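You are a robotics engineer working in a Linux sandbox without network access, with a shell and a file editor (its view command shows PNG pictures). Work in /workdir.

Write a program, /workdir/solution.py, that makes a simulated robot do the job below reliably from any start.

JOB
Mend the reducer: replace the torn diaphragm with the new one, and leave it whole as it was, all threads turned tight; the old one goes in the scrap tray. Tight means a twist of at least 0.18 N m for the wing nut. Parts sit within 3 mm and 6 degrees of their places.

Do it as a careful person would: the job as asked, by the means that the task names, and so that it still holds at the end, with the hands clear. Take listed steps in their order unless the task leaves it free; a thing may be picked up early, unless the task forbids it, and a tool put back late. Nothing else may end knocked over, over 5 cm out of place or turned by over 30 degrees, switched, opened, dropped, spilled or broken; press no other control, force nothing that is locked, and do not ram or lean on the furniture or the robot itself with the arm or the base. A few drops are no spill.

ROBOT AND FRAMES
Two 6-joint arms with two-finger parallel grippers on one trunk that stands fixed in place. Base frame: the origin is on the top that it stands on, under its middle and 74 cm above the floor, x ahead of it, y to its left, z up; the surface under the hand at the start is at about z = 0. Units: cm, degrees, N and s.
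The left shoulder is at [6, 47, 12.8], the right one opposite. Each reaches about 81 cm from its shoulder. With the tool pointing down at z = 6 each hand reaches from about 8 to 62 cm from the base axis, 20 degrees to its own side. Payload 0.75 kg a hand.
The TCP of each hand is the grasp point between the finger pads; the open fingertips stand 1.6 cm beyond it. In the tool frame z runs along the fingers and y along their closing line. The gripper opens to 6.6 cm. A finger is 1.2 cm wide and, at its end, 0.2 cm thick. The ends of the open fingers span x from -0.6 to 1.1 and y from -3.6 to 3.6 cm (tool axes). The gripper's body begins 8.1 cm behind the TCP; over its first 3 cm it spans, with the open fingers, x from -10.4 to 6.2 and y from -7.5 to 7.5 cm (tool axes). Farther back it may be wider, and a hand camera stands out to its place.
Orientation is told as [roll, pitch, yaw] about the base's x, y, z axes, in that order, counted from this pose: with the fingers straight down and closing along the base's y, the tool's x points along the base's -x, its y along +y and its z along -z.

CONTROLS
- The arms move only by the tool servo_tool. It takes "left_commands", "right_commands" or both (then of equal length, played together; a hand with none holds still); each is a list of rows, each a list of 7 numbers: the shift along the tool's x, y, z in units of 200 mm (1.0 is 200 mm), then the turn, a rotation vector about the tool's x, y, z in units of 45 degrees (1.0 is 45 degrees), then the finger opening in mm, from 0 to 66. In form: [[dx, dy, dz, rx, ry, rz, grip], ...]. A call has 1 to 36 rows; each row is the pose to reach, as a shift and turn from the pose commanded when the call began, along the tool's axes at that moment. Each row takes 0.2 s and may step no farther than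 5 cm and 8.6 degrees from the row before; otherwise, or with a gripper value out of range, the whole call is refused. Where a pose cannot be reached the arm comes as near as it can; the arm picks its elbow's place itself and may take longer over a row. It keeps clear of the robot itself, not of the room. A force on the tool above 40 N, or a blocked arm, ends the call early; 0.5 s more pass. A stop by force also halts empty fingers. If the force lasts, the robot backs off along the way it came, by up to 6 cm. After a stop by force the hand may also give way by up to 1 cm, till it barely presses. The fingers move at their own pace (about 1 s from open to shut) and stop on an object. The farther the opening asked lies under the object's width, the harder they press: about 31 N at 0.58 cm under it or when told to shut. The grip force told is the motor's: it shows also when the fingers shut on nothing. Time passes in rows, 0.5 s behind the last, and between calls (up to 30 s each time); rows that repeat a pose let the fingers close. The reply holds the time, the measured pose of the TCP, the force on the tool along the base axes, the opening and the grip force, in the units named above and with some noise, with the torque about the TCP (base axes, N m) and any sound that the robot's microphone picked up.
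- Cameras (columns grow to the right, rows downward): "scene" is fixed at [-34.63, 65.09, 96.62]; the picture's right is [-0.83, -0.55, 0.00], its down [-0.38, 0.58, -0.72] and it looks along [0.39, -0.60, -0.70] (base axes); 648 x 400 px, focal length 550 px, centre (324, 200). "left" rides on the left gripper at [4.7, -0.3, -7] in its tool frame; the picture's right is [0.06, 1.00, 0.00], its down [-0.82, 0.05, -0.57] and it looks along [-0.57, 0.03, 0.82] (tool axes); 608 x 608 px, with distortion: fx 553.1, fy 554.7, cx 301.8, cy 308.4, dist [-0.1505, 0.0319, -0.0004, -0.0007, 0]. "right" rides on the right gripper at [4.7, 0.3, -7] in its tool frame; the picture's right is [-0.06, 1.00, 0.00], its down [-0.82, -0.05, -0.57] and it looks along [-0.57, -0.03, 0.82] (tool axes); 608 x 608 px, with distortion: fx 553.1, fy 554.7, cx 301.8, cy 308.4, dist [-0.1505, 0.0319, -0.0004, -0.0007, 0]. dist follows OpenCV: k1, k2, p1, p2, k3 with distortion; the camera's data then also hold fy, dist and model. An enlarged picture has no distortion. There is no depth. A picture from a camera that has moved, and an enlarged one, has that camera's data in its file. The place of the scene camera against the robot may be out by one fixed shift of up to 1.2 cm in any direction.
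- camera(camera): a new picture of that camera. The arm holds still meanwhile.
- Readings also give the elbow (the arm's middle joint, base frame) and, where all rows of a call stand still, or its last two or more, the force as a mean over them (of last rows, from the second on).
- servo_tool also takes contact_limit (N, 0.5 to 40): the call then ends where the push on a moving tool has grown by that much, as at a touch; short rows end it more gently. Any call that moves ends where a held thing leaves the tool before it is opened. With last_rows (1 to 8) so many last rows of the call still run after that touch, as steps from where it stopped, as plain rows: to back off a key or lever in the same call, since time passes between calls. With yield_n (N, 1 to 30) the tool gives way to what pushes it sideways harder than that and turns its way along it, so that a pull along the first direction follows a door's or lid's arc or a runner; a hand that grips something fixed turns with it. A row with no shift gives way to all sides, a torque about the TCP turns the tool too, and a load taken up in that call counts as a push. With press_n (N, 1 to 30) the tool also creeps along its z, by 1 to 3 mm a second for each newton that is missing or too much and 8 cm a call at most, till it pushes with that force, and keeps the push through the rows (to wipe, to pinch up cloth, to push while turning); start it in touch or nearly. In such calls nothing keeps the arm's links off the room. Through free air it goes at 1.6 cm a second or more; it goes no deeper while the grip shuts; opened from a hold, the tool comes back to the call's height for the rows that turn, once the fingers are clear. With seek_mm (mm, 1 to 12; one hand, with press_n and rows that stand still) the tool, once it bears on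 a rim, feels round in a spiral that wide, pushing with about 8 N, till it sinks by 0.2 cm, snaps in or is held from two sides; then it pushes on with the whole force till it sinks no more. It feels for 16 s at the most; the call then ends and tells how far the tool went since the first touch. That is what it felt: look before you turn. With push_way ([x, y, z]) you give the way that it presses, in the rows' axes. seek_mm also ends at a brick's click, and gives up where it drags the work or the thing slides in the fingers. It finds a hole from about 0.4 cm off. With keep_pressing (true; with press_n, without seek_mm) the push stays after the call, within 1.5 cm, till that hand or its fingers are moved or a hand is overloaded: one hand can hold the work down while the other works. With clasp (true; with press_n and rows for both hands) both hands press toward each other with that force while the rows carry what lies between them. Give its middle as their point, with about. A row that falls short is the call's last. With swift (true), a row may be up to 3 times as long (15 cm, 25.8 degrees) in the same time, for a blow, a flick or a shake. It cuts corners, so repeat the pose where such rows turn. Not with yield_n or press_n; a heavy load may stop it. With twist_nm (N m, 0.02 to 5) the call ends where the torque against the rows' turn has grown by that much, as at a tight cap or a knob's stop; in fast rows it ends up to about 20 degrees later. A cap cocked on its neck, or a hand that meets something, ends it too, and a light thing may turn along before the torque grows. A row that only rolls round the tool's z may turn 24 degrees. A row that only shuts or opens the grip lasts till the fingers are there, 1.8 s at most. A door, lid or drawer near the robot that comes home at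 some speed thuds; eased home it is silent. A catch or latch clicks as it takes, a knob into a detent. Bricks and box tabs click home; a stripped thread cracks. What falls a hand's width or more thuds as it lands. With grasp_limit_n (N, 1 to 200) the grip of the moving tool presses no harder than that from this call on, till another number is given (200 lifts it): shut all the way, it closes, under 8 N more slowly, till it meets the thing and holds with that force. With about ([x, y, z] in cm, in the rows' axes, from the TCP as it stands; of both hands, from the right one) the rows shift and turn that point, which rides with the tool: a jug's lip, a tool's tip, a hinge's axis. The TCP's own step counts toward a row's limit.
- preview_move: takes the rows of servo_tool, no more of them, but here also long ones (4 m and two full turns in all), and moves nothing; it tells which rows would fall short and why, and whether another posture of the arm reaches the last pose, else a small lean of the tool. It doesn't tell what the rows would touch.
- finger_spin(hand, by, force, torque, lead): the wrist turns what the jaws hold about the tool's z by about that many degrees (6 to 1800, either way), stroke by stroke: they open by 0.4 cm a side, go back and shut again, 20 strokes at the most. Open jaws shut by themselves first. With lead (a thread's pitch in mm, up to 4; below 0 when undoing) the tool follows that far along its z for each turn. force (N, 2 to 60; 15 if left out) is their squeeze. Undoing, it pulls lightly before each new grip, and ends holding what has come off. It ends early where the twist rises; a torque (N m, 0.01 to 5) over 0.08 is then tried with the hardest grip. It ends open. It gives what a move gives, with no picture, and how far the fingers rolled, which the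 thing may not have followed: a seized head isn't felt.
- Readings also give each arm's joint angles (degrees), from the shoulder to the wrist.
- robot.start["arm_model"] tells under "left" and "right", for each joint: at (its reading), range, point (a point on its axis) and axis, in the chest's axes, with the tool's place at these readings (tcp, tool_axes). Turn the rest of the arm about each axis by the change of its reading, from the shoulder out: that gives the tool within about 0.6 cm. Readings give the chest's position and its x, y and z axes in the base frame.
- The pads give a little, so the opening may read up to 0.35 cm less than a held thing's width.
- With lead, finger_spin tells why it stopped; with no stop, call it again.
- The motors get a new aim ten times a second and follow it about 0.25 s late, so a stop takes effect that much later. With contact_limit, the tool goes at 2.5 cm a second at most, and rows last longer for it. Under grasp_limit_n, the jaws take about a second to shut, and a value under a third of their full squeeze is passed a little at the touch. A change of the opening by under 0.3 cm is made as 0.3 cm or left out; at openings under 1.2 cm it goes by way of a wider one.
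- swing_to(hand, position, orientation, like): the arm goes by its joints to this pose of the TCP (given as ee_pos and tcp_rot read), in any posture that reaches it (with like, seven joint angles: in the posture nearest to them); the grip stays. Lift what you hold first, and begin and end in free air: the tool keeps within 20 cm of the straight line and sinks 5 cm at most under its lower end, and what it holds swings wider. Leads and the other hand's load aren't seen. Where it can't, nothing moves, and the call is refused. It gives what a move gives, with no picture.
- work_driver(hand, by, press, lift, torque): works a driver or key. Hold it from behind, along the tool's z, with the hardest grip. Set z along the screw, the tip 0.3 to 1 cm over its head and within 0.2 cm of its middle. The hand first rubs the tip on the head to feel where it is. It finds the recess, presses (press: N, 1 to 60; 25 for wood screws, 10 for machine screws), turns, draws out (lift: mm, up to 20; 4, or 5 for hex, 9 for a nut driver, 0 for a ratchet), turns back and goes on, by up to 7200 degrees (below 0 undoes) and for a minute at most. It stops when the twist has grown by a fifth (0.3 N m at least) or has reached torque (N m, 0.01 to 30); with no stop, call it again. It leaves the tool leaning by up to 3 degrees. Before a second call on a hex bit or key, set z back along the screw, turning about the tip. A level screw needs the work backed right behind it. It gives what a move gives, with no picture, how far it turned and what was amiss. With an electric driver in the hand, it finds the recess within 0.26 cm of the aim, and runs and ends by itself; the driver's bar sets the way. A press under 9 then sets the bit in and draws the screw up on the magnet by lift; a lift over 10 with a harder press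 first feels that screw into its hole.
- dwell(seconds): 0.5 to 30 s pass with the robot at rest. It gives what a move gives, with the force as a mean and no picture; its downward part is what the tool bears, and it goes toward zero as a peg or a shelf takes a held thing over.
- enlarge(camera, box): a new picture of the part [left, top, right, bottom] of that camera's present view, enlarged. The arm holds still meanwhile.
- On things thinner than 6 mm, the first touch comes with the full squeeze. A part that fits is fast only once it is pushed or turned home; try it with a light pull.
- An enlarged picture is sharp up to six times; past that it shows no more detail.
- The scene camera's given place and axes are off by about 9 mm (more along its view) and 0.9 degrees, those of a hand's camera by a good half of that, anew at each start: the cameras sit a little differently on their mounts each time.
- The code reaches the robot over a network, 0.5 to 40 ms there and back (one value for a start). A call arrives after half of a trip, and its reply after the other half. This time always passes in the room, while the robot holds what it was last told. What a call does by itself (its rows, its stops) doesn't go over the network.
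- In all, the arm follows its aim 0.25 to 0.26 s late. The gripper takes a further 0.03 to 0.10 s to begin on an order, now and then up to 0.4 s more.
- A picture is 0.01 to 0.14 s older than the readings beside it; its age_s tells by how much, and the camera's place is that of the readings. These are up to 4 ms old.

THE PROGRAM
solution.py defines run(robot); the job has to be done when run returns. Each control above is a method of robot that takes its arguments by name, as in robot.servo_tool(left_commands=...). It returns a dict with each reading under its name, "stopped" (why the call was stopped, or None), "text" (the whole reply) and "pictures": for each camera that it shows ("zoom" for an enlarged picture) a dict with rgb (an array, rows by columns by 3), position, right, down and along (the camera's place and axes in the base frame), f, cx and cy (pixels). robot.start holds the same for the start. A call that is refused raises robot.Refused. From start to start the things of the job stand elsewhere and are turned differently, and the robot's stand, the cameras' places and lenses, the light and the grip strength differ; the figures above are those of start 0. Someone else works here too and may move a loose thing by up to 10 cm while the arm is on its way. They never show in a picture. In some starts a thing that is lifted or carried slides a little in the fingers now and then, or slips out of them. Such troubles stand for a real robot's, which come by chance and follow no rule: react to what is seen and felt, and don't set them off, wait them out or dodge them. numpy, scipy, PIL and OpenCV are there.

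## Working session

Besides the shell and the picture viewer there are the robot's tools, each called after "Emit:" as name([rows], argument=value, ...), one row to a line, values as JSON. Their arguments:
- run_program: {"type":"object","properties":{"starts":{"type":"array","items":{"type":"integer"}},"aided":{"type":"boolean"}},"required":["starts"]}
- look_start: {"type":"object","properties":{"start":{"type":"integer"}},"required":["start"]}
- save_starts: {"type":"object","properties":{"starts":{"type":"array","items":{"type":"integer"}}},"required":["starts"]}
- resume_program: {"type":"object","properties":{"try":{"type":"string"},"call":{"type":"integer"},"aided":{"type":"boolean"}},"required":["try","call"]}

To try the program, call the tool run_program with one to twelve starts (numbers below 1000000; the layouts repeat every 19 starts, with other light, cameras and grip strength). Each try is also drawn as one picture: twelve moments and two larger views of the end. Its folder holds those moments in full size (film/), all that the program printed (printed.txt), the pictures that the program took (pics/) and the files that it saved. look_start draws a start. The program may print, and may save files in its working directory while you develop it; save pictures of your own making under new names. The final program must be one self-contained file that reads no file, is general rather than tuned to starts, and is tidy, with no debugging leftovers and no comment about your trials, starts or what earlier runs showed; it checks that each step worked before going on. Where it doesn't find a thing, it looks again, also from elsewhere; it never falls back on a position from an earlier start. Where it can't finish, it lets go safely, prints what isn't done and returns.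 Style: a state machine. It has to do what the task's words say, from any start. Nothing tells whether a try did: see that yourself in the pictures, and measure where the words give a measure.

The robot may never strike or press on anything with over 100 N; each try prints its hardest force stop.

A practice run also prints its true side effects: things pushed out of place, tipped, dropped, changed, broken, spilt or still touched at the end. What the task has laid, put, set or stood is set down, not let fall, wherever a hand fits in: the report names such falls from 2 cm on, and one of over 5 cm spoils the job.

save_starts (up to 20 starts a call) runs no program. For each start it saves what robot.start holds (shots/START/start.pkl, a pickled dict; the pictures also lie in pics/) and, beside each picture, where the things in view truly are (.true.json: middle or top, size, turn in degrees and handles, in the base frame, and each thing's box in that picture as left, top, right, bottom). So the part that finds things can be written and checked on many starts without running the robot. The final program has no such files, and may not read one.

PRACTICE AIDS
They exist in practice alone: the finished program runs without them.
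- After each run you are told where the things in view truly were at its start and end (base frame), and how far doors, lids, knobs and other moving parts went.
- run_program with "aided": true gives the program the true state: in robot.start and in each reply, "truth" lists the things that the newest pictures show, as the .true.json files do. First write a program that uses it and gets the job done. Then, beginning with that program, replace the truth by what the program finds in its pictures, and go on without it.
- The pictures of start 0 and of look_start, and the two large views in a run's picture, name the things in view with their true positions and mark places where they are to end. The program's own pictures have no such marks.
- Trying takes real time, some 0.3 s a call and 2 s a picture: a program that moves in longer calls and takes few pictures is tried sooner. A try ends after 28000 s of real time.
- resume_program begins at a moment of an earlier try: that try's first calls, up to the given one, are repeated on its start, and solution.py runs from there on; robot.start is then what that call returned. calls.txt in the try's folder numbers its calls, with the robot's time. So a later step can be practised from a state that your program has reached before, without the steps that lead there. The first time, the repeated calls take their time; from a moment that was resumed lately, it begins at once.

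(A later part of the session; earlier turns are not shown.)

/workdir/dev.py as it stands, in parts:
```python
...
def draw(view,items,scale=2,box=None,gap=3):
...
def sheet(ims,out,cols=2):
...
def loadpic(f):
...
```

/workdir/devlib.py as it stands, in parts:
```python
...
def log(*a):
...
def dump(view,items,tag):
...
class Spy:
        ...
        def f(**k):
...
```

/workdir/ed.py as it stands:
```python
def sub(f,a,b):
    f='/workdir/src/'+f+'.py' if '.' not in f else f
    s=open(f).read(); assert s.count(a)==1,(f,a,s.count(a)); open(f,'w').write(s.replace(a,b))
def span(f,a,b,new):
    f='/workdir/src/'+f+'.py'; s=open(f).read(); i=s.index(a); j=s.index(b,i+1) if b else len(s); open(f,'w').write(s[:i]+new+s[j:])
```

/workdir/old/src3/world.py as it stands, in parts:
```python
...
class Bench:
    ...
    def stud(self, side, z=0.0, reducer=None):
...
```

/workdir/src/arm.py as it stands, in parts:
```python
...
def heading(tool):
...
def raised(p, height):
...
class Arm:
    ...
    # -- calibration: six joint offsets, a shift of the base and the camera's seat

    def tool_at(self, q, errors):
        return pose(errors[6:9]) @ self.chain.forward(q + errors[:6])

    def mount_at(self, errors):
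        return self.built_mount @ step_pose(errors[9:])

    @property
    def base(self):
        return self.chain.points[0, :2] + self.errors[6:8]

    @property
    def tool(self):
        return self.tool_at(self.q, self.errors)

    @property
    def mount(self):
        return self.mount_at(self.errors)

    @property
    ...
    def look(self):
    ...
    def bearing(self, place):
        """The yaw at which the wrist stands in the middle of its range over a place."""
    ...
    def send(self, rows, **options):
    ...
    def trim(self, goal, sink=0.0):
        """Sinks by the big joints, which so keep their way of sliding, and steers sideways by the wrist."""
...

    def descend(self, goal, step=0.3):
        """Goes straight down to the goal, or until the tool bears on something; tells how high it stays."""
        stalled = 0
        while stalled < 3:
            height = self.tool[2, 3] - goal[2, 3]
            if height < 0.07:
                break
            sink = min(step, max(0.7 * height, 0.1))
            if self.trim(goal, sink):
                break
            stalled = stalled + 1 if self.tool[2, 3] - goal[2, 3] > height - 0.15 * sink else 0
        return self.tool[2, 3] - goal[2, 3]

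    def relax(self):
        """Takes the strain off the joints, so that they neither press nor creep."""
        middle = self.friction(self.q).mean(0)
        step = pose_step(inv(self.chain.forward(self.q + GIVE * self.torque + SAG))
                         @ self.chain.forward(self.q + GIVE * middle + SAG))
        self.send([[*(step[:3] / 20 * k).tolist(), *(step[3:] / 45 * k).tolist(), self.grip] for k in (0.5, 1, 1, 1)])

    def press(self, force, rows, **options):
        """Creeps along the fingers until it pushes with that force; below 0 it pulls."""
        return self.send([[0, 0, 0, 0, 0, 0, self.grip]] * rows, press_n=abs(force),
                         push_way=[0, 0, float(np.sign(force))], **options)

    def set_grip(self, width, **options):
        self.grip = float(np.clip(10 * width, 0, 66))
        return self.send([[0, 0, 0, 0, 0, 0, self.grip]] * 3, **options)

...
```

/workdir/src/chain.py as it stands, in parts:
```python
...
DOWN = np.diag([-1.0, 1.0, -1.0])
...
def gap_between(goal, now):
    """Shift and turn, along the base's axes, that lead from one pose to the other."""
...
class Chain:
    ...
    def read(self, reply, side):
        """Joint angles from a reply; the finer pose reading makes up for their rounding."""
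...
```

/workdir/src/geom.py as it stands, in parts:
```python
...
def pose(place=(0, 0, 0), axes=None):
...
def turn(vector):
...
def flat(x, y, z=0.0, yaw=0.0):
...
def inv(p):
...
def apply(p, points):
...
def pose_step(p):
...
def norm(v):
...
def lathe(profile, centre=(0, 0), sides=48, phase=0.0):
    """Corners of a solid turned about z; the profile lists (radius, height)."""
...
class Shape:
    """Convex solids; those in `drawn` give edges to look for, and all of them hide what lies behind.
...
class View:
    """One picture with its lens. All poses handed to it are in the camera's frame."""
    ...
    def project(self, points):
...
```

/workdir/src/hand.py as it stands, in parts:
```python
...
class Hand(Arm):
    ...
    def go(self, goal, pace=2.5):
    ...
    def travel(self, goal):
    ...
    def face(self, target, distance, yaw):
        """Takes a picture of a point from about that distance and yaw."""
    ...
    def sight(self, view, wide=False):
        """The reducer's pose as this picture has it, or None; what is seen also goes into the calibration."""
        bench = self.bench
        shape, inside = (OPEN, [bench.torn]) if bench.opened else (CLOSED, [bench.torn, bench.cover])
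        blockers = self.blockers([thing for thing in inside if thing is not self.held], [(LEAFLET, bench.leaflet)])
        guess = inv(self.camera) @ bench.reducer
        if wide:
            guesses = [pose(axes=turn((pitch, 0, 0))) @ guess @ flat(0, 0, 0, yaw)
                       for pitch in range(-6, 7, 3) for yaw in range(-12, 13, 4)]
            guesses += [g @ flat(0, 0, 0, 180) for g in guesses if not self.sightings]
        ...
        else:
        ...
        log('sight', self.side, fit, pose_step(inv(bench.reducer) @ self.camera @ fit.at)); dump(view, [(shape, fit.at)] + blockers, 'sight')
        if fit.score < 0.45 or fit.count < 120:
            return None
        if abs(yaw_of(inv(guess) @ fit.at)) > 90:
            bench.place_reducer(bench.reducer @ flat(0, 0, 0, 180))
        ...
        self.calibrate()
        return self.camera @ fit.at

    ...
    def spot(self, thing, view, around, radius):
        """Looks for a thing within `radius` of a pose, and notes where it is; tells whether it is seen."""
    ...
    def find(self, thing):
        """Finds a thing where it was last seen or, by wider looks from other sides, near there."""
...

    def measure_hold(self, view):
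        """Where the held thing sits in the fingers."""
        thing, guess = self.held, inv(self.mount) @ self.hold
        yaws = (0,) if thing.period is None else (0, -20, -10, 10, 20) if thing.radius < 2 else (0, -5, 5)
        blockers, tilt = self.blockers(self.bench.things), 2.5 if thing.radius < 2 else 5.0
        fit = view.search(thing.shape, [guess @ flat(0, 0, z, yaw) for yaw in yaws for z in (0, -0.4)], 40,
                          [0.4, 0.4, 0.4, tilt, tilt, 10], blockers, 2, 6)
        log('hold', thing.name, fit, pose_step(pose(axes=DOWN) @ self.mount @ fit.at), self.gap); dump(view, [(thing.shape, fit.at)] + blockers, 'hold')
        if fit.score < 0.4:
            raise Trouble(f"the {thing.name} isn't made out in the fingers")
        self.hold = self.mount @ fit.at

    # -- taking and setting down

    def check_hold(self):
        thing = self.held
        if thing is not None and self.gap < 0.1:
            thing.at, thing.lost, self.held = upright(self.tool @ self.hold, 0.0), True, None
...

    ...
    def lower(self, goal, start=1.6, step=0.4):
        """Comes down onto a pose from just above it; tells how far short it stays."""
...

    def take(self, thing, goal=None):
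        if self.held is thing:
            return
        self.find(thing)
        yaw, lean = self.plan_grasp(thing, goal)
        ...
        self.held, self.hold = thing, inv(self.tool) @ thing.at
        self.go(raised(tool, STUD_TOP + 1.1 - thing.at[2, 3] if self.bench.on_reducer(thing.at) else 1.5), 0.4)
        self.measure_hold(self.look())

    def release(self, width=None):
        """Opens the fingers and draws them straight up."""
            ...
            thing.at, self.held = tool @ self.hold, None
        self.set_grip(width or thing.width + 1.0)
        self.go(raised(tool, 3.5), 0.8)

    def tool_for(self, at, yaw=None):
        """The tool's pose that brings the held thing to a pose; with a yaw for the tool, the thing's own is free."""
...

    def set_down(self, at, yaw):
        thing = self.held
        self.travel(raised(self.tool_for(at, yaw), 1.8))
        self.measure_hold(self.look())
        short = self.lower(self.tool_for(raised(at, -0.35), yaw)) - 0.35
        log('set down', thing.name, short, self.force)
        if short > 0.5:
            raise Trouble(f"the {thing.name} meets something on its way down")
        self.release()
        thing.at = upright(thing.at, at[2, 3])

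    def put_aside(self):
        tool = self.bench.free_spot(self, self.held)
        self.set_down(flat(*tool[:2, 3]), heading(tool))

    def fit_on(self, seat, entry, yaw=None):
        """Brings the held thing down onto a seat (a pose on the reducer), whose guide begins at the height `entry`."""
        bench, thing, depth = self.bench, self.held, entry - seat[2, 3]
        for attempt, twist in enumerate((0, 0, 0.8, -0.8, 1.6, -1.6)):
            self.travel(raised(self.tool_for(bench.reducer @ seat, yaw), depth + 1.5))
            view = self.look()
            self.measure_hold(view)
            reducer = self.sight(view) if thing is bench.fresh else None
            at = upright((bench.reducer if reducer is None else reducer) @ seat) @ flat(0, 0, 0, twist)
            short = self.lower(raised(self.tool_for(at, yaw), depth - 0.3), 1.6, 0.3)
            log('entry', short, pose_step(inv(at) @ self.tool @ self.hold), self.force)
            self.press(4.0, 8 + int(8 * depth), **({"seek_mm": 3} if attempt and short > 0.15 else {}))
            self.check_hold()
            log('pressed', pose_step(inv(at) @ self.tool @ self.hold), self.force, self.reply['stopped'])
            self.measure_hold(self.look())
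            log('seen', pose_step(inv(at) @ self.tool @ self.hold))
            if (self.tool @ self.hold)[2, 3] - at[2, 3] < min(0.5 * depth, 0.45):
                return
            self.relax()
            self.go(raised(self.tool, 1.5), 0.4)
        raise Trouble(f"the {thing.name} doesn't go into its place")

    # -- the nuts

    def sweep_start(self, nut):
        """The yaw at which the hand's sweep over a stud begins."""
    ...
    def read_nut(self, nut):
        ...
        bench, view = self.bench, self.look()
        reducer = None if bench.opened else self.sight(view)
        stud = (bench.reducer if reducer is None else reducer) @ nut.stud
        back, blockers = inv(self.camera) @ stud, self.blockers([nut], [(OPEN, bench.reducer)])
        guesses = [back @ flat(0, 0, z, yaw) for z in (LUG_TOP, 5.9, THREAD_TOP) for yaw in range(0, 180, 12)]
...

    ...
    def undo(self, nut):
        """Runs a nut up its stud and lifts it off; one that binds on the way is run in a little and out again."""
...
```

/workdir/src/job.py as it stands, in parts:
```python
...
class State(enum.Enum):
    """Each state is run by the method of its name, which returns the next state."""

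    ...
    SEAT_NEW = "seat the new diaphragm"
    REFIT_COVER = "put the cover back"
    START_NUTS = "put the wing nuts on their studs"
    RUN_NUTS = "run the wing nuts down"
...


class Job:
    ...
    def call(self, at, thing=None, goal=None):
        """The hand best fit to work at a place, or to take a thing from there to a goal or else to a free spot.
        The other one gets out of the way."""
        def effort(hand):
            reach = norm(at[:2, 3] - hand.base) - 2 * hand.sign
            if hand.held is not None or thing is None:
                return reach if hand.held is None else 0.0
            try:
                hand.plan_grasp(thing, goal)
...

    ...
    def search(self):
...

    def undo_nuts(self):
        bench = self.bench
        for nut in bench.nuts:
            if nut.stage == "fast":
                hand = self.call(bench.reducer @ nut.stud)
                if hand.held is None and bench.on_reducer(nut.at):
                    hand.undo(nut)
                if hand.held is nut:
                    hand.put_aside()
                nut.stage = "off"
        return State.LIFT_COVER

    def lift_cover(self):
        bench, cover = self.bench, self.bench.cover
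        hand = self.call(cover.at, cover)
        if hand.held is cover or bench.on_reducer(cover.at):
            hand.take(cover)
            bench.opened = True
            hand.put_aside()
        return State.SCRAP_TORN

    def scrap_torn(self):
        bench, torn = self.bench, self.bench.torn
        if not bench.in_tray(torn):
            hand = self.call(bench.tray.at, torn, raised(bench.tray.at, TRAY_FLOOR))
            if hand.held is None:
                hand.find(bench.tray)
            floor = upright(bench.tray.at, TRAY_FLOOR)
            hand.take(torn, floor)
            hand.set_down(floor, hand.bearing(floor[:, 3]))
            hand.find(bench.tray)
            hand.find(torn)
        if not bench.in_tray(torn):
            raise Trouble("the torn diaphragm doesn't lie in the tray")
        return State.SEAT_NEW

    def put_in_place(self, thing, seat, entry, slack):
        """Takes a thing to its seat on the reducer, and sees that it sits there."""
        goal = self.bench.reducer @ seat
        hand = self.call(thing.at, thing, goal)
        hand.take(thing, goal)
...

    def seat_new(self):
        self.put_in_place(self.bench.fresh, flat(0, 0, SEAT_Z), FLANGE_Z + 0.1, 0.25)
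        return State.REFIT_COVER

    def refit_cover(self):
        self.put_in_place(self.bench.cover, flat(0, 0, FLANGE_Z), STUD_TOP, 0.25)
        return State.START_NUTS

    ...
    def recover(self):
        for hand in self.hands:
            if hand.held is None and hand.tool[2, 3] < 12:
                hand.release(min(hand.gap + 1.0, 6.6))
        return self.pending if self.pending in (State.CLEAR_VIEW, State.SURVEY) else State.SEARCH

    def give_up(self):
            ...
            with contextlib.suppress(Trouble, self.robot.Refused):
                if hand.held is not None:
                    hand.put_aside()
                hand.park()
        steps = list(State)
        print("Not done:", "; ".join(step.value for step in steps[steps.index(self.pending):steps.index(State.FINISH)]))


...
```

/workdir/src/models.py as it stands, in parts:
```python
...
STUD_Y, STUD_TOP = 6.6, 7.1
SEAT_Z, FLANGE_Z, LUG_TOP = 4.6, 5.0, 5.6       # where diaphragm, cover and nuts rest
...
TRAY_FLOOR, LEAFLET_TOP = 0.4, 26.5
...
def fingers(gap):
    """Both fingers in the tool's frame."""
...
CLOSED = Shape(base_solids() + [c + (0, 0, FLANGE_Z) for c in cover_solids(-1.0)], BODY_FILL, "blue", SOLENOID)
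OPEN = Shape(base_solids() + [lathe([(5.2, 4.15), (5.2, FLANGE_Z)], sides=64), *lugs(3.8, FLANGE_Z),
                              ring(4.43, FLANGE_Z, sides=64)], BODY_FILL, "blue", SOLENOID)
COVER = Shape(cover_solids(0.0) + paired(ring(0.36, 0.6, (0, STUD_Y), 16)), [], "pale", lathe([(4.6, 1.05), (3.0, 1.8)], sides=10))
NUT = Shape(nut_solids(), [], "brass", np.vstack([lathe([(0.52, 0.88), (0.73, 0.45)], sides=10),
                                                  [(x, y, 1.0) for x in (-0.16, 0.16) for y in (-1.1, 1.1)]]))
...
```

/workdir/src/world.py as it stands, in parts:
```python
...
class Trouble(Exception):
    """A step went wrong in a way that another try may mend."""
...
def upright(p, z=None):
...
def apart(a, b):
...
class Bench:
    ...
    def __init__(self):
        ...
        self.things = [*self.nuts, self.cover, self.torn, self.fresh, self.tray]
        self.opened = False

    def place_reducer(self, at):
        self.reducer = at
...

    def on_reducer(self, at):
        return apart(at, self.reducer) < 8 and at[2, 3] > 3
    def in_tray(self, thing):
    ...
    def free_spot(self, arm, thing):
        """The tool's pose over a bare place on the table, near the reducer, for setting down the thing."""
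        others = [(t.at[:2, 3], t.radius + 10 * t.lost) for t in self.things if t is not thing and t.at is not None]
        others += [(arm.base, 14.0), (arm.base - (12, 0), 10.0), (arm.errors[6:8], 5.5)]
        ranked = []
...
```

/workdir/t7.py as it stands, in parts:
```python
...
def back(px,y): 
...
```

View /workdir/tmp/m.png

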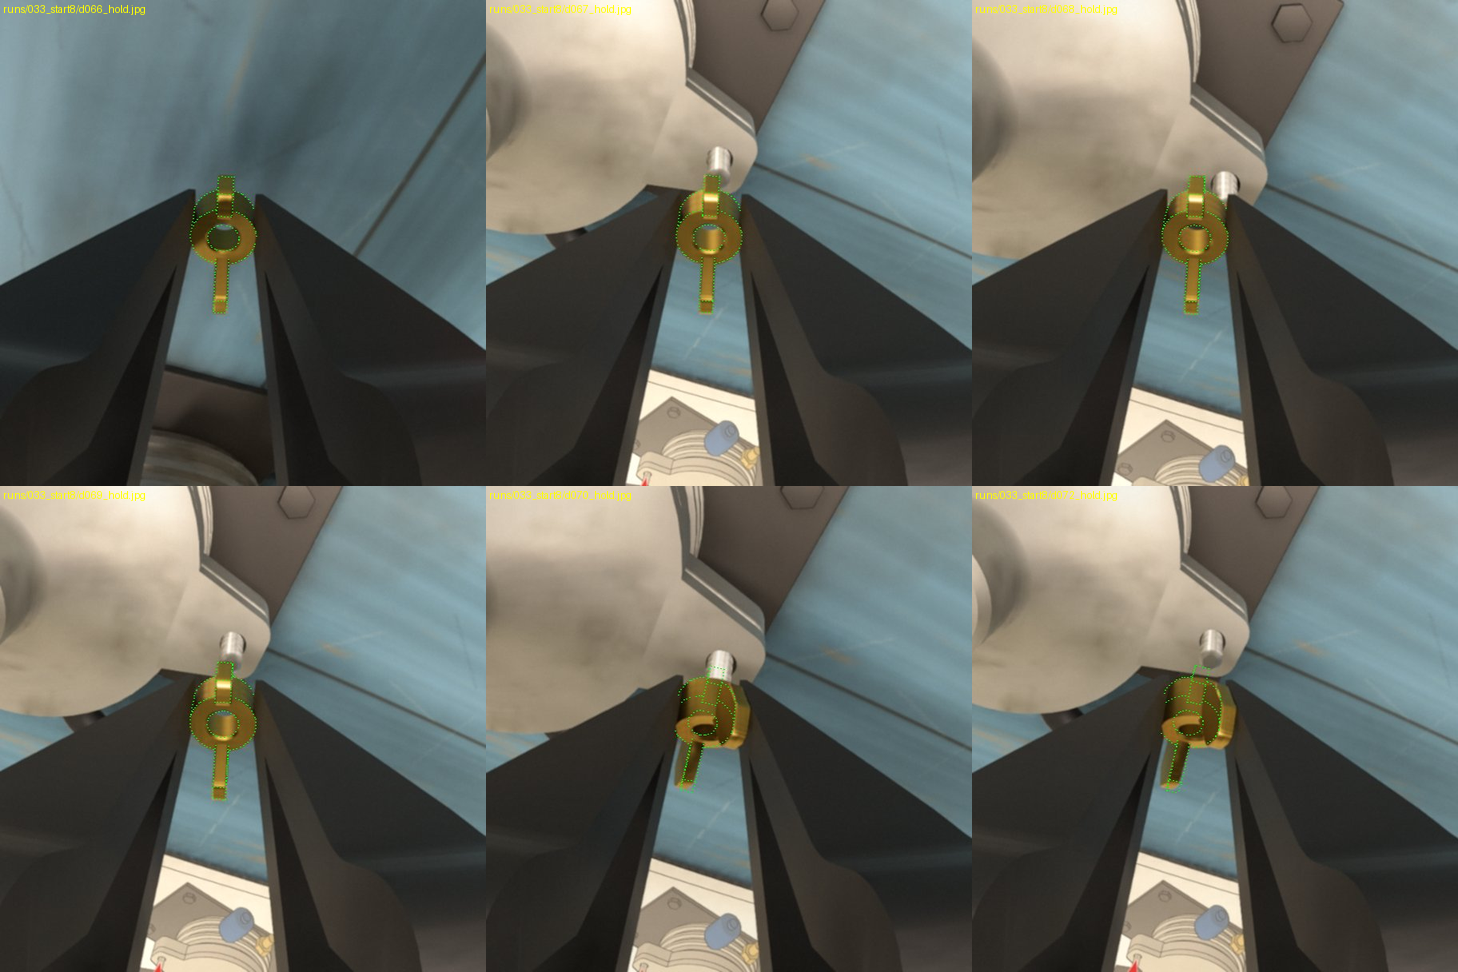

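```bash
cd /workdir && python3 t17.py 033_start8 452 483; python3 t17.py 032_start4 631 657
```

```text
452 move     [17.79 15.08 10.56] tilt 0.7 dq [-0.16 -7.   -6.19  0.26 12.9 ] F [ 0.3 -0.9 -4.9] 1.28 
453 move     [20.41  5.87 10.54] tilt 0.5 dq [  1.25  17.43 -24.41  -0.37   7.9 ] F [-3.1 10.4 -1.8] 1.28 
455 move     [20.36  5.89 10.52] tilt 0.5 dq [-0.02  0.01  0.01  0.16  0.09] F [ 3.6 -8.8  0.8] 1.28 
456 trim     [20.37  5.89 10.16] tilt 0.3 dq [-0.05  0.1   0.58  0.09 -0.84] F [-0.9  0.8  1.6] 1.28 
457 trim     [20.35  5.95  9.8 ] tilt 0.8 dq [-0.01  0.48 -0.02  0.01  0.12] F [-0.2  1.4  2.7] 1.28 
458 trim     [20.43  5.76  9.57] tilt 0.1 dq [-0.03  0.02  0.43  0.04 -1.21] F [ 1.  -1.6  3.4] 1.28 
459 trim     [20.35  5.97  9.34] tilt 0.4 dq [ 0.02 -0.02  0.51 -0.01 -0.09] F [-0.1 -2.7  3.9] 1.28 
460 trim     [20.39  5.94  9.15] tilt 0.4 dq [-0.03  0.19  0.08 -0.01 -0.3 ] F [ 0.  -2.  10.4] 1.28 
461 trim     [20.48  5.69  9.14] tilt 0.4 dq [-0.04 -0.05  0.09  0.09 -0.9 ] F [ 2.9 -8.4 -0.9] 1.28 
462 trim     [20.46  5.7   9.16] tilt 0.4 dq [ 0.03 -0.02 -0.02 -0.01  0.07] F [ 1.2 -4.  10.6] 1.28 
463 trim     [20.48  5.7   9.15] tilt 0.4 dq [-0.07  0.01 -0.01  0.11 -0.01] F [-0.2 -1.  -3.4] 1.28 
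464 press    [20.56  5.45  9.14] tilt 1.5 dq [ 0.01 -0.23  0.39 -0.01 -1.28] F [ 0.83 -4.48  5.95] 1.28 
466 relax    [20.55  5.44  9.18] tilt 1.5 dq [ 0.04 -0.01 -0.05 -0.05  0.05] F [ 0.19  0.62 -5.11] 1.28 
467 move     [20.55  5.44 10.47] tilt 1.3 dq [ 0.01 -0.63 -1.63 -0.03  2.48] F [ 0.4 -1.8 -5. ] 1.28 
468 move     [20.36  5.99 10.66] tilt 1.3 dq [-0.02 -1.17  1.41  0.02 -0.22] F [  3.7 -11.4   0.5] 1.28 
470 move     [20.43  5.89 10.5 ] tilt 0.8 dq [ 0.06  0.6  -0.6  -0.22  0.47] F [-3.5  9.6 -1.7] 1.28 
471 trim     [20.39  5.91 10.33] tilt 0.9 dq [ 0.08  0.03  0.31 -0.11 -0.37] F [ 1.4 -2.1  3.7] 1.28 
472 trim     [20.27  5.89 10.1 ] tilt 0.8 dq [ 0.02  0.15  0.22  0.32 -0.28] F [-0.7 -1.7  3.1] 1.28 
473 trim     [20.35  5.86  9.71] tilt 0.9 dq [-0.03  0.26  0.37 -0.13 -0.73] F [ 1.2 -2.2  3.4] 1.28 
474 trim     [20.31  6.04  9.2 ] tilt 0.6 dq [ 0.01  0.18  0.76 -0.1  -0.65] F [-1.6  4.2 -0.4] 1.28 
475 trim     [20.27  5.96  9.06] tilt 0.6 dq [ 0.05  0.18  0.01  0.09 -0.23] F [ 0.  -2.2 10.7] 1.28 
476 trim     [20.25  5.89  9.03] tilt 0.9 dq [ 0.07 -0.04  0.11 -0.04 -0.32] F [-0.8 -1.9  0.7] 1.28 
477 trim     [20.24  5.9   9.04] tilt 1.2 dq [ 0.01 -0.2   0.29 -0.   -0.39] F [-2.  -5.4  9.6] 1.28 
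478 trim     [20.09  5.64  9.18] tilt 2.1 dq [ 0.69 -0.19  0.03 -0.94 -0.54] F [ 1.8 -5.2 -2.6] 1.28 
479 trim     [20.07  5.63  9.13] tilt 2.6 dq [ 0.4   0.08 -0.03 -0.88  0.02] F [-2.   4.9  6.4] 1.28 
480 trim     [20.31  5.73  9.14] tilt 3.1 dq [ 0.01 -0.02  0.02 -0.83  0.03] F [ 1.  -3.1 -0.2] 1.28 
481 trim     [20.28  5.72  9.16] tilt 3.3 dq [ 0.15 -0.02  0.   -0.25  0.01] F [ 0.9 -0.7  7.3] 1.28 
482 trim     [20.38  5.73  9.15] tilt 3.6 dq [ 0.01 -0.    0.03 -0.33 -0.09] F [ 1.8 -5.8  0.8] 1.28 
483 press    [20.49  6.04  8.75] tilt 4.9 dq [ 0.03 -0.95  2.35 -0.76 -2.63] F [-0.91  0.86  7.58] 1.22 
631 trim     [29.29 16.91 10.1 ] tilt 0.4 dq [-0.01  0.32  0.14 -0.08 -0.22] F [ 1.7 -2.2  4.2] 1.3 
632 trim     [29.21 17.01  9.8 ] tilt 0.2 dq [ 0.01  0.18  0.37 -0.02 -0.24] F [ 1.1 -1.3  3.8] 1.3 
633 trim     [29.25 16.96  9.52] tilt 0.3 dq [-0.01  0.23  0.27  0.03 -0.65] F [ 1.3 -1.9  4.3] 1.3 
634 trim     [29.21 16.96  9.16] tilt 0.6 dq [-0.07  0.09  0.62  0.25 -0.95] F [ 0.7 -1.7  4.3] 1.3 
635 trim     [29.22 16.93  8.91] tilt 0.6 dq [ 0.01  0.28  0.13  0.   -0.33] F [ 1.4 -2.3  6.3] 1.3 
636 trim     [29.21 16.94  8.9 ] tilt 0.6 dq [-0.   -0.03  0.06  0.02 -0.06] F [ 1.1 -1.1  8.7] 1.3 
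637 trim     [29.22 16.93  8.92] tilt 0.7 dq [-0.03 -0.01 -0.02  0.05  0.01] F [-0.8  1.  -4.3] 1.3 
638 trim     [29.21 16.92  8.89] tilt 0.8 dq [ 0.03 -0.1   0.2  -0.01 -0.32] F [-0.5 -2.   9.9] 1.3 
639 trim     [29.19 16.91  8.9 ] tilt 0.8 dq [ 0.18 -0.04  0.04 -0.32 -0.04] F [1.5 0.  3.1] 1.3 
640 trim     [29.18 16.89  8.9 ] tilt 0.8 dq [ 0.04 -0.01  0.01 -0.01 -0.05] F [ 3.  -1.2  4.6] 1.3 
641 trim     [29.18 16.88  8.9 ] tilt 0.9 dq [-0.05 -0.04  0.07  0.12 -0.11] F [ 2.3 -3.8  5.8] 1.3 
642 press    [29.16 16.88  8.89] tilt 1.3 dq [-0.06 -0.19  0.3   0.16 -0.41] F [ 0.38 -3.01  7.9 ] 1.3 
644 relax    [29.25 16.68  9.43] tilt 2.4 dq [ 0.21 -0.79  0.   -0.29 -0.46] F [ 1.17 -1.11 -3.55] 1.3 
645 move     [29.22 16.71 10.76] tilt 2.3 dq [ 0.01 -0.98 -1.4   0.01  2.48] F [-0.8  1.8 -5.9] 1.3 
646 move     [29.22 16.88 10.58] tilt 1.3 dq [-0.14  0.52 -0.37 -0.04  0.88] F [-6.2  6.5 -2.1] 1.3 
648 move     [29.17 16.95 10.38] tilt 1.0 dq [-0.    0.17  0.16 -0.   -0.02] F [ 1.1 -2.3  4.5] 1.3 
649 trim     [29.2  16.94 10.07] tilt 1.0 dq [-0.03  0.26  0.29  0.03 -0.59] F [ 1.  -2.7  3.8] 1.3 
650 trim     [29.18 17.    9.79] tilt 1.1 dq [-0.04  0.06  0.5   0.   -0.61] F [ 1.  -1.8  4.3] 1.3 
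651 trim     [29.24 16.95  9.5 ] tilt 1.0 dq [-0.01  0.4   0.04 -0.01 -0.36] F [ 2.  -1.6  4.2] 1.3 
652 trim     [29.29 16.91  9.24] tilt 1.0 dq [-0.01  0.29  0.13 -0.03 -0.43] F [ 0.9 -1.8  4.1] 1.3 
653 trim     [29.18 16.99  8.87] tilt 1.1 dq [ 0.03  0.03  0.74  0.06 -0.83] F [ 2.9 -2.5  7.6] 1.3 
654 trim     [29.19 16.97  8.88] tilt 1.2 dq [-0.02 -0.02  0.01  0.06 -0.09] F [-2.9  3.4 -1. ] 1.3 
655 trim     [29.19 16.96  8.87] tilt 1.2 dq [ 0.01  0.02 -0.01  0.   -0.01] F [ 3.  -2.7  8. ] 1.3 
656 trim     [29.19 16.95  8.88] tilt 1.3 dq [-0.04 -0.03  0.03  0.1  -0.07] F [ 1.1 -1.7  4.6] 1.3 
657 press    [29.05 16.98  8.12] tilt 3.1 dq [ 0.44 -0.65  2.57 -0.66 -3.79] F [-0.78  2.22  7.82] 1.3 S
```

```bash
cd /workdir && cat >> dev.py <<'E'
import glob,os
def metas(run):
    M=[]; f=open(f'/workdir/runs/{run}/meta.pkl','rb')
    try:
        while True: M.append(pickle.load(f))
    except EOFError: return M
def looks(run):
    fs=sorted((f for f in glob.glob(f'/workdir/runs/{run}/pics/*.png') if 'scene' not in f and not os.path.basename(f).startswith('000')),key=lambda f:int(os.path.basename(f).split('_')[0]))
    return list(zip(metas(run),[f[:-4] for f in fs]))
E
python3 - <<'E'
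from dev import *
for r in ['033_start8','033_start13','032_start4']:
    L=looks(r); print(r,len(metas(r)),len(L),[(m['call'],os.path.basename(f)) for m,f in L[-3:]], all(m['side'] in f for m,f in L))
E
tail -3 runs/033_start8/calls.txt; grep -c . runs/033_start8/calls.txt; tail -3 runs/033_start8/log.txt; ls -d runs/*start8*
```

```text
033_start8 72 72 [(494, '545_left'), (496, '547_left'), (499, '550_left')] True
033_start13 64 64 [(629, '684_left'), (633, '688_left'), (662, '718_left')] True
032_start4 94 94 [(927, '983_left'), (931, '988_left'), (963, '1020_left')] True
497 832.3 s servo_tool
498 834.0 s servo_tool
499 834.0 s camera
499
[77 c499]    truth wing nut [18.9 15.   2.9 89.  26. ]
[77 c499] hold wing nut 0.32/193/c1.0 [   0.27   -0.02   -2.39    1.37   -1.52 -110.55] 1.22
[78 c499] end None cpu 37.50
runs/033_start8
```

```bash
cd /workdir && cat > t18.py <<'E'
from dev import *
from hand import *
import re
np.set_printoptions(suppress=True,precision=2,linewidth=220)
STUD=Shape([lathe([(0.3,LUG_TOP),(0.3,STUD_TOP-0.15),(0.19,STUD_TOP)],sides=20)],crease=170)
ims=[]
for r in ['032_start6','032_start12','032_start4','033_start5','033_start4','033_start13','033_start8']:
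    txt=open(f'runs/{r}/log.txt').read()
    s=[l for l in txt.split('\n') if ' scan ' in l][0]
    x=np.array(re.findall(r'-?\d+\.\d*',s[s.rindex('['):]),float); red=flat(x[0],x[1],0,x[5])
    for m,f in looks(r):
        if m['stage']=='START_NUTS' and m['held'] and 9.9<m['tool'][2,3]<11.5:
            v=View(loadpic(f)); cam=m['tool']@m['mount']; back=inv(cam)
            bl=[(fingers(m['gap']+0.1),inv(m['mount'])),(NUT,inv(m['mount'])@m['hold'])]
            nut=m['tool']@m['hold']
            sd=min((1,-1),key=lambda k:apart(red@flat(0,k*STUD_Y),nut)); stud=red@flat(0,sd*STUD_Y)
            if apart(stud,nut)>1: continue
            f1=v.search(CLOSED,[back@red],24,[.3,.3,.3,.7,.7,.7],bl,2,2)
            s1=cam@f1.at@flat(0,sd*STUD_Y)
            f2=v.search(STUD,[back@stud],16,[.2,.2,.02,.1,.1,.1],bl,1,3)
            f3=v.search(STUD,[back@s1],8,[.1,.1,.02,.1,.1,.1],bl,1,3)
            T=flat(*stud[:2,3],0,heading(m['tool']))
            tip=lambda p: apply(inv(T),apply(p,(0,0,STUD_TOP)))
            print(r,m['call'],m['side'][0],'sight %.2f/%d'%(f1.score,f1.count),tip(s1)-(0,0,STUD_TOP),'stud %.2f/%d'%(f2.score,f2.count),tip(cam@f2.at)[:2],'both %.2f'%f3.score,tip(cam@f3.at)[:2])
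            u,w=v.project(apply(back@stud,[(0,0,6.4)]))[0].astype(int)
            ims.append(draw(v,[(STUD,f3.at)]+bl,3,(u-40,w-40,u+40,w+40),3))
sheet(ims,'tmp/m.png',6)
E
python3 t18.py
```

```text
032_start6 433 l sight 0.63/234 [-0.01  0.04  0.01] stud 0.61/20 [-0.02  0.04] both 0.61 [-0.02  0.04]
032_start6 555 l sight 0.50/607 [-0.07 -0.06 -0.08] stud 0.57/26 [-0.01 -0.  ] both 0.60 [-0.12 -0.  ]
032_start12 454 l sight 0.75/273 [-0.01  0.02 -0.05] stud 0.53/27 [-0.08  0.07] both 0.51 [-0.07  0.07]
032_start12 576 l sight 0.72/356 [ 0.03 -0.    0.01] stud 0.67/24 [0.02 0.02] both 0.49 [-0.03  0.07]
033_start5 416 l sight 0.59/147 [-0.    0.08  0.05] stud 0.67/16 [-0.07  0.05] both 0.67 [-0.08  0.06]
033_start5 522 r sight 0.55/528 [ 0.1  -0.02 -0.03] stud 0.87/24 [ 0.07 -0.01] both 0.86 [ 0.09 -0.01]
033_start4 397 l sight 0.71/365 [-0.04  0.11 -0.05] stud 0.69/24 [-0.09  0.09] both 0.70 [-0.07  0.09]
033_start4 493 l sight 0.69/496 [ 0.05 -0.06  0.03] stud 0.78/19 [ 0.02 -0.02] both 0.72 [ 0.02 -0.03]
033_start13 409 l sight 0.70/232 [ 0.08 -0.   -0.03] stud 0.65/14 [-0.02 -0.01] both 0.63 [ 0.03 -0.09]
033_start13 504 l sight 0.74/265 [ 0.04 -0.01  0.02] stud 0.00/0 [-0.47 -0.3 ] both 0.00 [-0.47 -0.3 ]
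033_start8 454 l sight 0.62/321 [-0.01  0.19 -0.03] stud 0.48/29 [-0.15  0.22] both 0.47 [-0.13  0.23]
033_start8 469 l sight 0.61/333 [-0.02  0.17 -0.07] stud 0.46/28 [-0.13  0.12] both 0.45 [-0.09  0.13]
033_start8 486 l sight 0.65/308 [-0.01  0.13 -0.06] stud 0.00/0 [-1.89  0.24] both 0.82 [-0.07  0.11]
033_start8 488 l sight 0.58/368 [-0.01  0.18 -0.05] stud 0.47/30 [-0.12  0.13] both 0.45 [-0.1   0.14]
033_start8 490 l sight 0.61/334 [-0.03  0.17 -0.03] stud 0.54/28 [-0.14  0.13] both 0.52 [-0.12  0.13]
033_start8 492 l sight 0.60/343 [-0.03  0.17 -0.03] stud 0.52/29 [-0.11  0.14] both 0.50 [-0.1   0.15]
033_start8 494 l sight 0.60/336 [-0.03  0.18 -0.03] stud 0.47/29 [-0.13  0.14] both 0.46 [-0.11  0.14]
033_start8 496 l sight 0.62/305 [-0.03  0.18 -0.01] stud 0.53/29 [-0.13  0.14] both 0.52 [-0.12  0.15]
```

View /workdir/tmp/m.png

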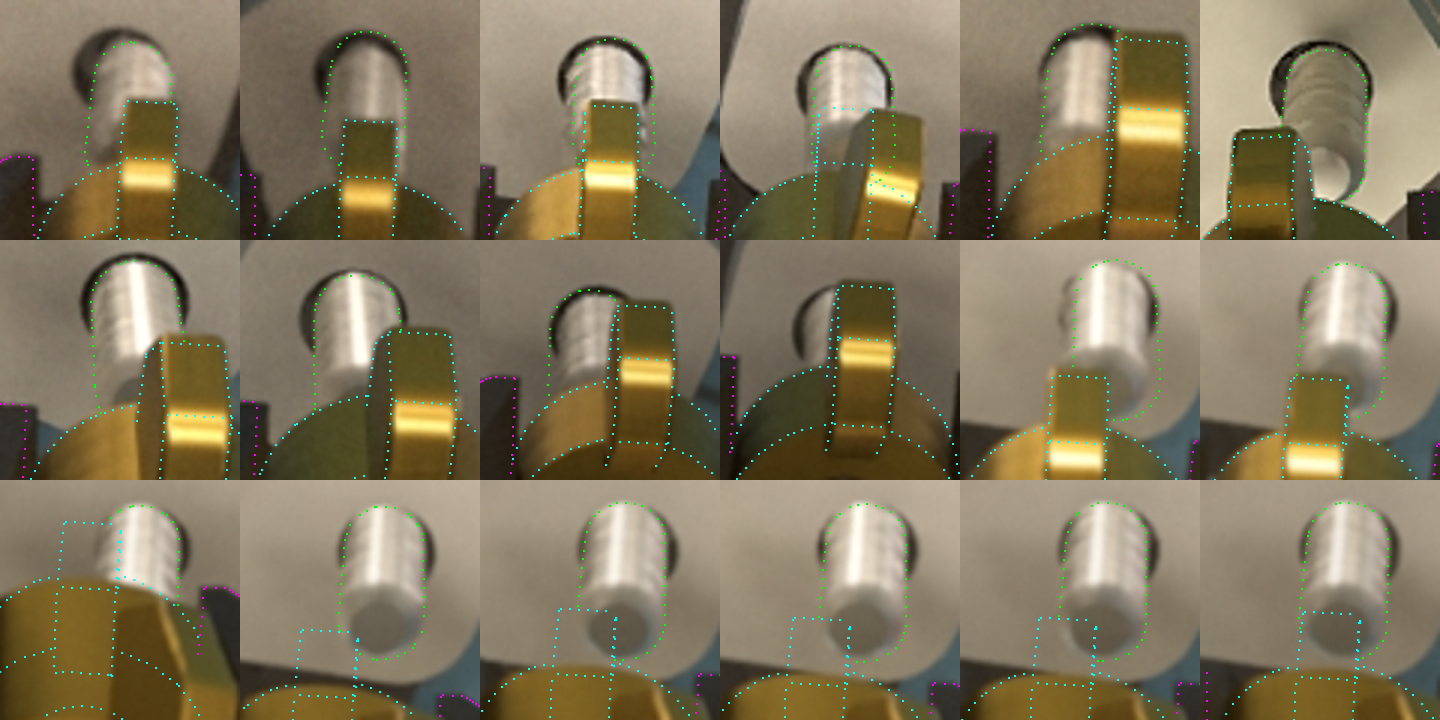

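```bash
cd /workdir && cat > t18.py <<'E'
from dev import *
from hand import *
import re
np.set_printoptions(suppress=True,precision=2,linewidth=220)
ims=[]
for r in ['032_start6','032_start12','032_start4','033_start5','033_start4','033_start13','033_start8']:
    txt=open(f'runs/{r}/log.txt').read()
    s=[l for l in txt.split('\n') if ' scan ' in l][0]
    x=np.array(re.findall(r'-?\d+\.\d*',s[s.rindex('['):]),float); red=flat(x[0],x[1],0,x[5])
    for m,f in looks(r):
        if m['stage']=='REFIT_COVER' and m['held'] and apart(m['tool'],red)<1 and m['tool'][2,3]>11:
            v=View(loadpic(f)); cam=m['tool']@m['mount']; back=inv(cam)
            bl=[(fingers(m['gap']+0.1),inv(m['mount'])),(COVER,inv(m['mount'])@m['hold'])]
            f1=v.search(OPEN,[back@red],24,[.3,.3,.3,.7,.7,.7],bl,2,2)
            d=inv(red)@cam@f1.at
            print(r,m['call'],m['side'][0],'sight %.2f/%d'%(f1.score,f1.count),apply(d,(0,0,7))-(0,0,7),pose_step(d)[3:],np.sqrt(np.diag(np.linalg.inv(f1.info+1e-3*np.eye(6)))))
            ims.append(draw(v,[(OPEN,f1.at)]+bl,0.6,None,4))
sheet(ims,'tmp/m.png',4)
E
python3 t18.py
```

```text
032_start6 402 l sight 0.65/113 [-0.05 -0.03 -0.04] [ 0.12 -0.04 -0.01] [0.05 0.02 0.04 0.47 0.62 0.25]
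032_start12 422 l sight 0.76/101 [ 0.02  0.03 -0.03] [-0.01  0.19 -0.01] [0.05 0.02 0.03 0.54 0.61 0.27]
033_start5 380 l sight 0.75/32 [ 0.06 -0.   -0.01] [-0.   -0.01  0.03] [0.35 0.12 0.16 2.48 4.07 1.04]
033_start4 367 l sight 0.73/76 [ 0.04  0.05 -0.04] [-0.13  0.19 -0.12] [0.08 0.03 0.04 0.65 0.83 0.5 ]
033_start13 376 l sight 0.75/59 [ 0.06 -0.02 -0.04] [-0.02  0.06  0.06] [0.14 0.04 0.07 1.01 1.68 0.52]
033_start8 422 l sight 0.59/113 [-0.15 -0.06 -0.03] [-0.14 -0.02 -0.1 ] [0.05 0.02 0.04 0.56 0.62 0.35]
```

View /workdir/tmp/m.png

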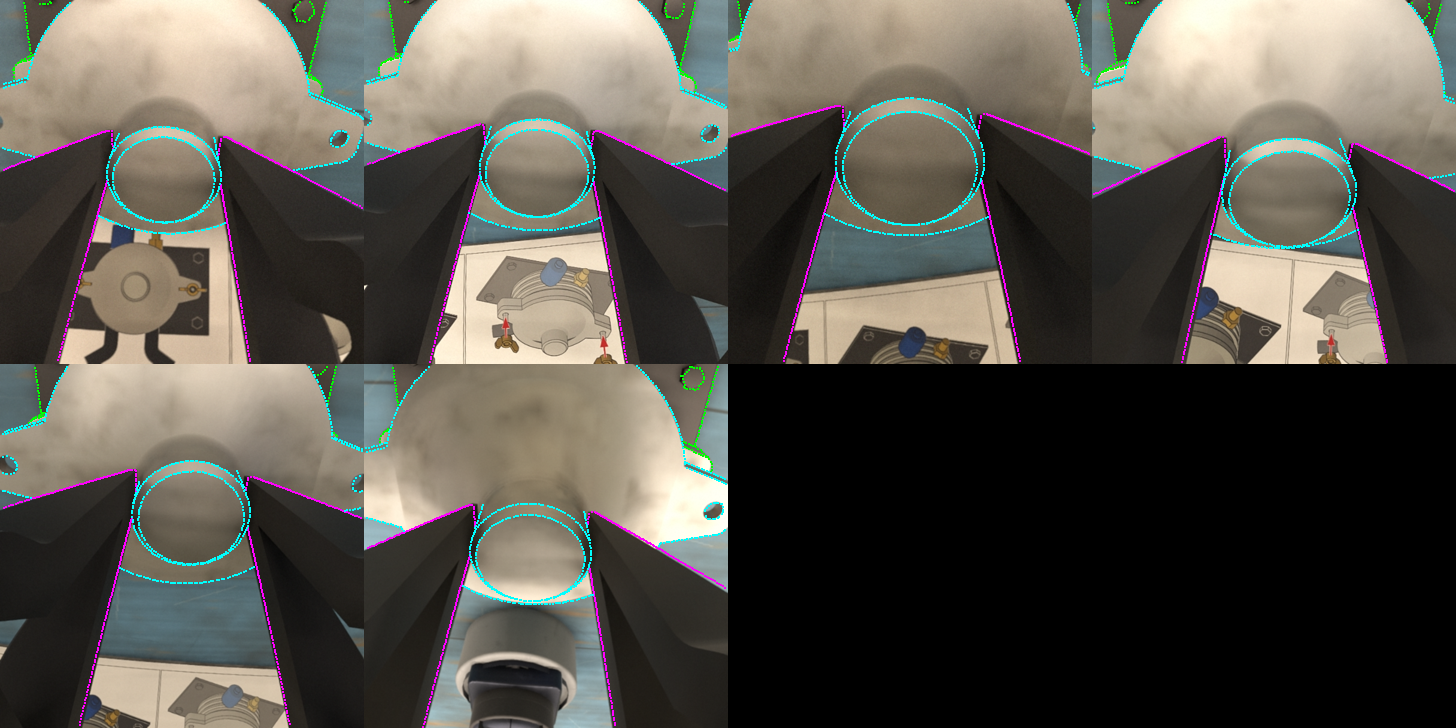

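```bash
cd /workdir && cp -r src old/src4 && python3 - <<'E'
from ed import *
# arm
span('arm','    def descend(self','    def relax(self','''    def steer(self, goal):
        """Brings the tool over the goal by the wrist alone, which follows more finely than the big joints."""
        for _ in range(3):
            if norm(gap_between(goal, self.tool)[:2]) > 0.04:
                self.trim(goal)

    def descend(self, goal, step=0.3):
        """Goes straight down to the goal, or until the tool bears on something; tells how high it stays."""
        stalled = 0
        while stalled < 3:
            height = self.tool[2, 3] - goal[2, 3]
            if height < 0.07:
                break
            sink = min(step, max(0.7 * height, 0.1))
            if self.trim(goal, sink):
                break
            stalled = stalled + 1 + (self.force[2] > 7) if self.tool[2, 3] - goal[2, 3] > height - 0.15 * sink else 0
        return self.tool[2, 3] - goal[2, 3]

''')
span('arm','    def press(self','    def set_grip','''    def press(self, force, rows):
        """Creeps along the fingers until it pushes with that force, and eases off again; below 0 it pulls."""
        still = [[0, 0, 0, 0, 0, 0, self.grip]]
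        self.send(still * rows, press_n=abs(force), push_way=[0, 0, float(np.sign(force))])
        log('press', self.tool[:3, 3], self.force)
        self.send(still * 2)
        log('after', self.tool[:3, 3], self.force)

''')
# hand
sub('hand','if fit.score < 0.45 or fit.count < 120:','if fit.score < 0.45 or fit.count < (120 if wide else 50):')
sub('hand','''        """The reducer's pose as this picture has it, or None; what is seen also goes into the calibration."""''','''        """The reducer's pose as this picture has it, if it shows; what is seen also goes into the calibration."""''')
sub('hand','''            return None
        if abs(yaw_of''','''            return bench.reducer
        if abs(yaw_of''')
sub('hand','''        reducer = None if bench.opened else self.sight(view)
        stud = (bench.reducer if reducer is None else reducer) @ nut.stud
''','''        stud = self.sight(view) @ nut.stud
''')
span('hand','    def measure_hold(self','    # -- taking and setting down','''    def measure_hold(self, view):
        """Notes where the held thing sits in the fingers; tells whether it is made out."""
        thing, guess = self.held, inv(self.mount) @ self.hold
        yaws = (0,) if thing.period is None else (0, -20, -10, 10, 20) if thing.radius < 2 else (0, -5, 5)
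        blockers, tilt = self.blockers(self.bench.things), 2.5 if thing.radius < 2 else 5.0
        for swings in ((0,), (-24, -12, 12, 24)):
            swung = [inv(self.mount) @ pose((0, 0, 1), turn((0, swing, 0))) @ pose((0, 0, -1)) @ self.hold for swing in swings]
            fit = view.search(thing.shape, [guess @ flat(0, 0, z, yaw) for guess in swung for yaw in yaws for z in (0, -0.4)],
                              40, [0.4, 0.4, 0.4, tilt, tilt, 10], blockers, 2, 6)
            log('hold', thing.name, fit, pose_step(pose(axes=DOWN) @ self.mount @ fit.at), self.gap); dump(view, [(thing.shape, fit.at)] + blockers, 'hold')
            if fit.score > 0.42:
                self.hold = self.mount @ fit.at
                return True
        return False

''')
sub('hand',"        thing, guess = self.held, inv(self.mount) @ self.hold\n","        thing = self.held\n")
sub('hand','''    def take(self, thing, goal=None):
        if self.held is thing:
            return
''','''    def take(self, thing, goal=None):
''')
sub('hand','''else 1.5), 0.4)
        self.measure_hold(self.look())
''','''else 1.5), 0.4)
        self.measure_hold(self.look())
''')
sub('hand','self.set_grip(width or thing.width + 1.0)','self.set_grip(width or thing.width + 1.6)')
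span('hand','    def set_down(self','    # -- the nuts','''    def set_down(self, at, yaw):
        thing = self.held
        self.travel(raised(self.tool_for(at, yaw), 1.8))
        known = self.measure_hold(self.look())
        short = self.lower(self.tool_for(raised(at, -0.35), yaw)) - 0.35
        log('set down', thing.name, short, self.force)
        if short > (0.5 if known else 1.2):
            self.bench.taken.append((at[:2, 3], thing.radius))
            raise Trouble(f"the {thing.name} meets something on its way down")
        self.release()
        thing.at = upright(thing.at, at[2, 3])

    def put_aside(self):
        tool = self.bench.free_spot(self, self.held)
        self.set_down(flat(*tool[:2, 3]), heading(tool))

    def fit_on(self, seat, entry, yaw=None):
        """Brings the held thing down onto a seat (a pose on the reducer), whose guide begins at the height `entry`."""
        thing, depth = self.held, entry - seat[2, 3]
        for x, y in ((0, 0), (0, 0), (0.1, 0), (-0.1, 0), (0, 0.1), (0, -0.1)):
            self.travel(raised(self.tool_for(self.bench.reducer @ seat, yaw), depth + 1.5))
            view = self.look()
            if not self.measure_hold(view):
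                raise Trouble(f"the {thing.name} isn't made out in the fingers")
            at = upright(self.sight(view) @ seat) @ flat(x, y)
            tool = self.tool_for(at, yaw)
            self.lower(raised(tool, depth + 0.25), 1.1, 0.3)
            self.steer(tool)
            log('above', pose_step(inv(at) @ self.tool @ self.hold), self.force)
            short = self.descend(raised(tool, depth - 0.35))
            log('entry', short, pose_step(inv(at) @ self.tool @ self.hold), self.force)
            if short < 0.15:
                self.press(4.0, 8 + int(8 * depth))
                self.check_hold()
                view = self.look()
                if self.measure_hold(view) and (self.tool @ self.hold)[2, 3] - at[2, 3] < min(0.5 * depth, 0.35):
                    log('seen', pose_step(inv(at) @ self.tool @ self.hold))
                    return
            self.go(raised(self.tool, max(tool[2, 3] + depth + 1.0 - self.tool[2, 3], 0.5)), 0.4)
        raise Trouble(f"the {thing.name} doesn't go into its place")

    def sits(self, thing, seat):
        """Looks at the reducer and tells whether a thing is on that seat of it."""
        thing.at = self.bench.reducer @ seat
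        view = self.face(thing.at[:3, 3], 15 + 1.3 * thing.radius, heading(self.tool))
        place = self.sight(view) @ seat
        seen = self.spot(thing, view, place, 3)
        log('sits', seen, pose_step(inv(place) @ thing.at))
        return seen and apart(thing.at, place) < 0.32

''')
# world
sub('world',"        self.opened = False\n","        self.opened = False\n        self.taken = []     # (place, radius) on the table where something was in the way\n")
sub('world',"(arm.errors[6:8], 5.5)]","(arm.errors[6:8], 5.5), *self.taken]")
# job
span('job','        def effort(hand):','            try:','''        def effort(hand):
            reach = norm(at[:2, 3] - hand.base) - 2 * hand.sign
            if thing is None:
                return reach
''')
span('job','    def undo_nuts(self','    def seat_new(self','''    def undo_nuts(self):
        bench = self.bench
        for nut in bench.nuts:
            if nut.stage == "fast" and bench.on_reducer(nut.at):
                hand = self.call(bench.reducer @ nut.stud)
                hand.undo(nut)
                hand.put_aside()
            nut.stage = "off"
        return State.LIFT_COVER

    def lift_cover(self):
        bench, cover = self.bench, self.bench.cover
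        if bench.on_reducer(cover.at):
            hand = self.call(cover.at, cover)
            hand.take(cover)
            hand.put_aside()
        return State.SCRAP_TORN

    def scrap_torn(self):
        bench, torn = self.bench, self.bench.torn
        if not bench.in_tray(torn):
            hand = self.call(bench.tray.at, torn, raised(bench.tray.at, TRAY_FLOOR))
            hand.find(bench.tray)
            floor = upright(bench.tray.at, TRAY_FLOOR)
            hand.take(torn, floor)
            hand.set_down(floor, hand.bearing(floor[:, 3]))
            hand.find(bench.tray)
            hand.find(torn)
        if not bench.in_tray(torn):
            raise Trouble("the torn diaphragm doesn't lie in the tray")
        return State.SEAT_NEW

    def put_in_place(self, thing, seat, entry):
        """Takes a thing to its seat on the reducer, and sees that it sits there."""
        goal = self.bench.reducer @ seat
        hand = self.call(thing.at, thing, goal)
        hand.take(thing, goal)
        hand.fit_on(seat, entry, None if thing.period else hand.bearing(goal[:, 3]))
        hand.release()
        if not hand.sits(thing, seat):
            raise Trouble(f"the {thing.name} doesn't sit in its place")

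''')
sub('job','FLANGE_Z + 0.1, 0.25)','FLANGE_Z + 0.1)')
sub('job','STUD_TOP, 0.25)','STUD_TOP)')
sub('job','''            if hand.held is None and hand.tool[2, 3] < 12:
''','''            if hand.held is not None:
                hand.put_aside()
            elif hand.tool[2, 3] < 12:
''')
sub('world',"        self.opened = False\n","")
sub('world','''    def on_reducer(self, at):''','''    @property
    def opened(self):
        return not self.on_reducer(self.cover.at) or self.cover.lost

    def on_reducer(self, at):''')
E
grep -n "opened" src/*.py
```

```text
src/hand.py:8:RUN_TIPS = 6.55     # the fingertips' height while they run a nut: opened there, they clear the dome
src/hand.py:81:        shape, inside = (OPEN, [bench.torn]) if bench.opened else (CLOSED, [bench.torn, bench.cover])
src/job.py:82:        known = [(MAST, np.eye(4)), (OPEN if bench.opened else CLOSED, bench.reducer), (LEAFLET, bench.leaflet)]
src/world.py:74:    def opened(self):
```

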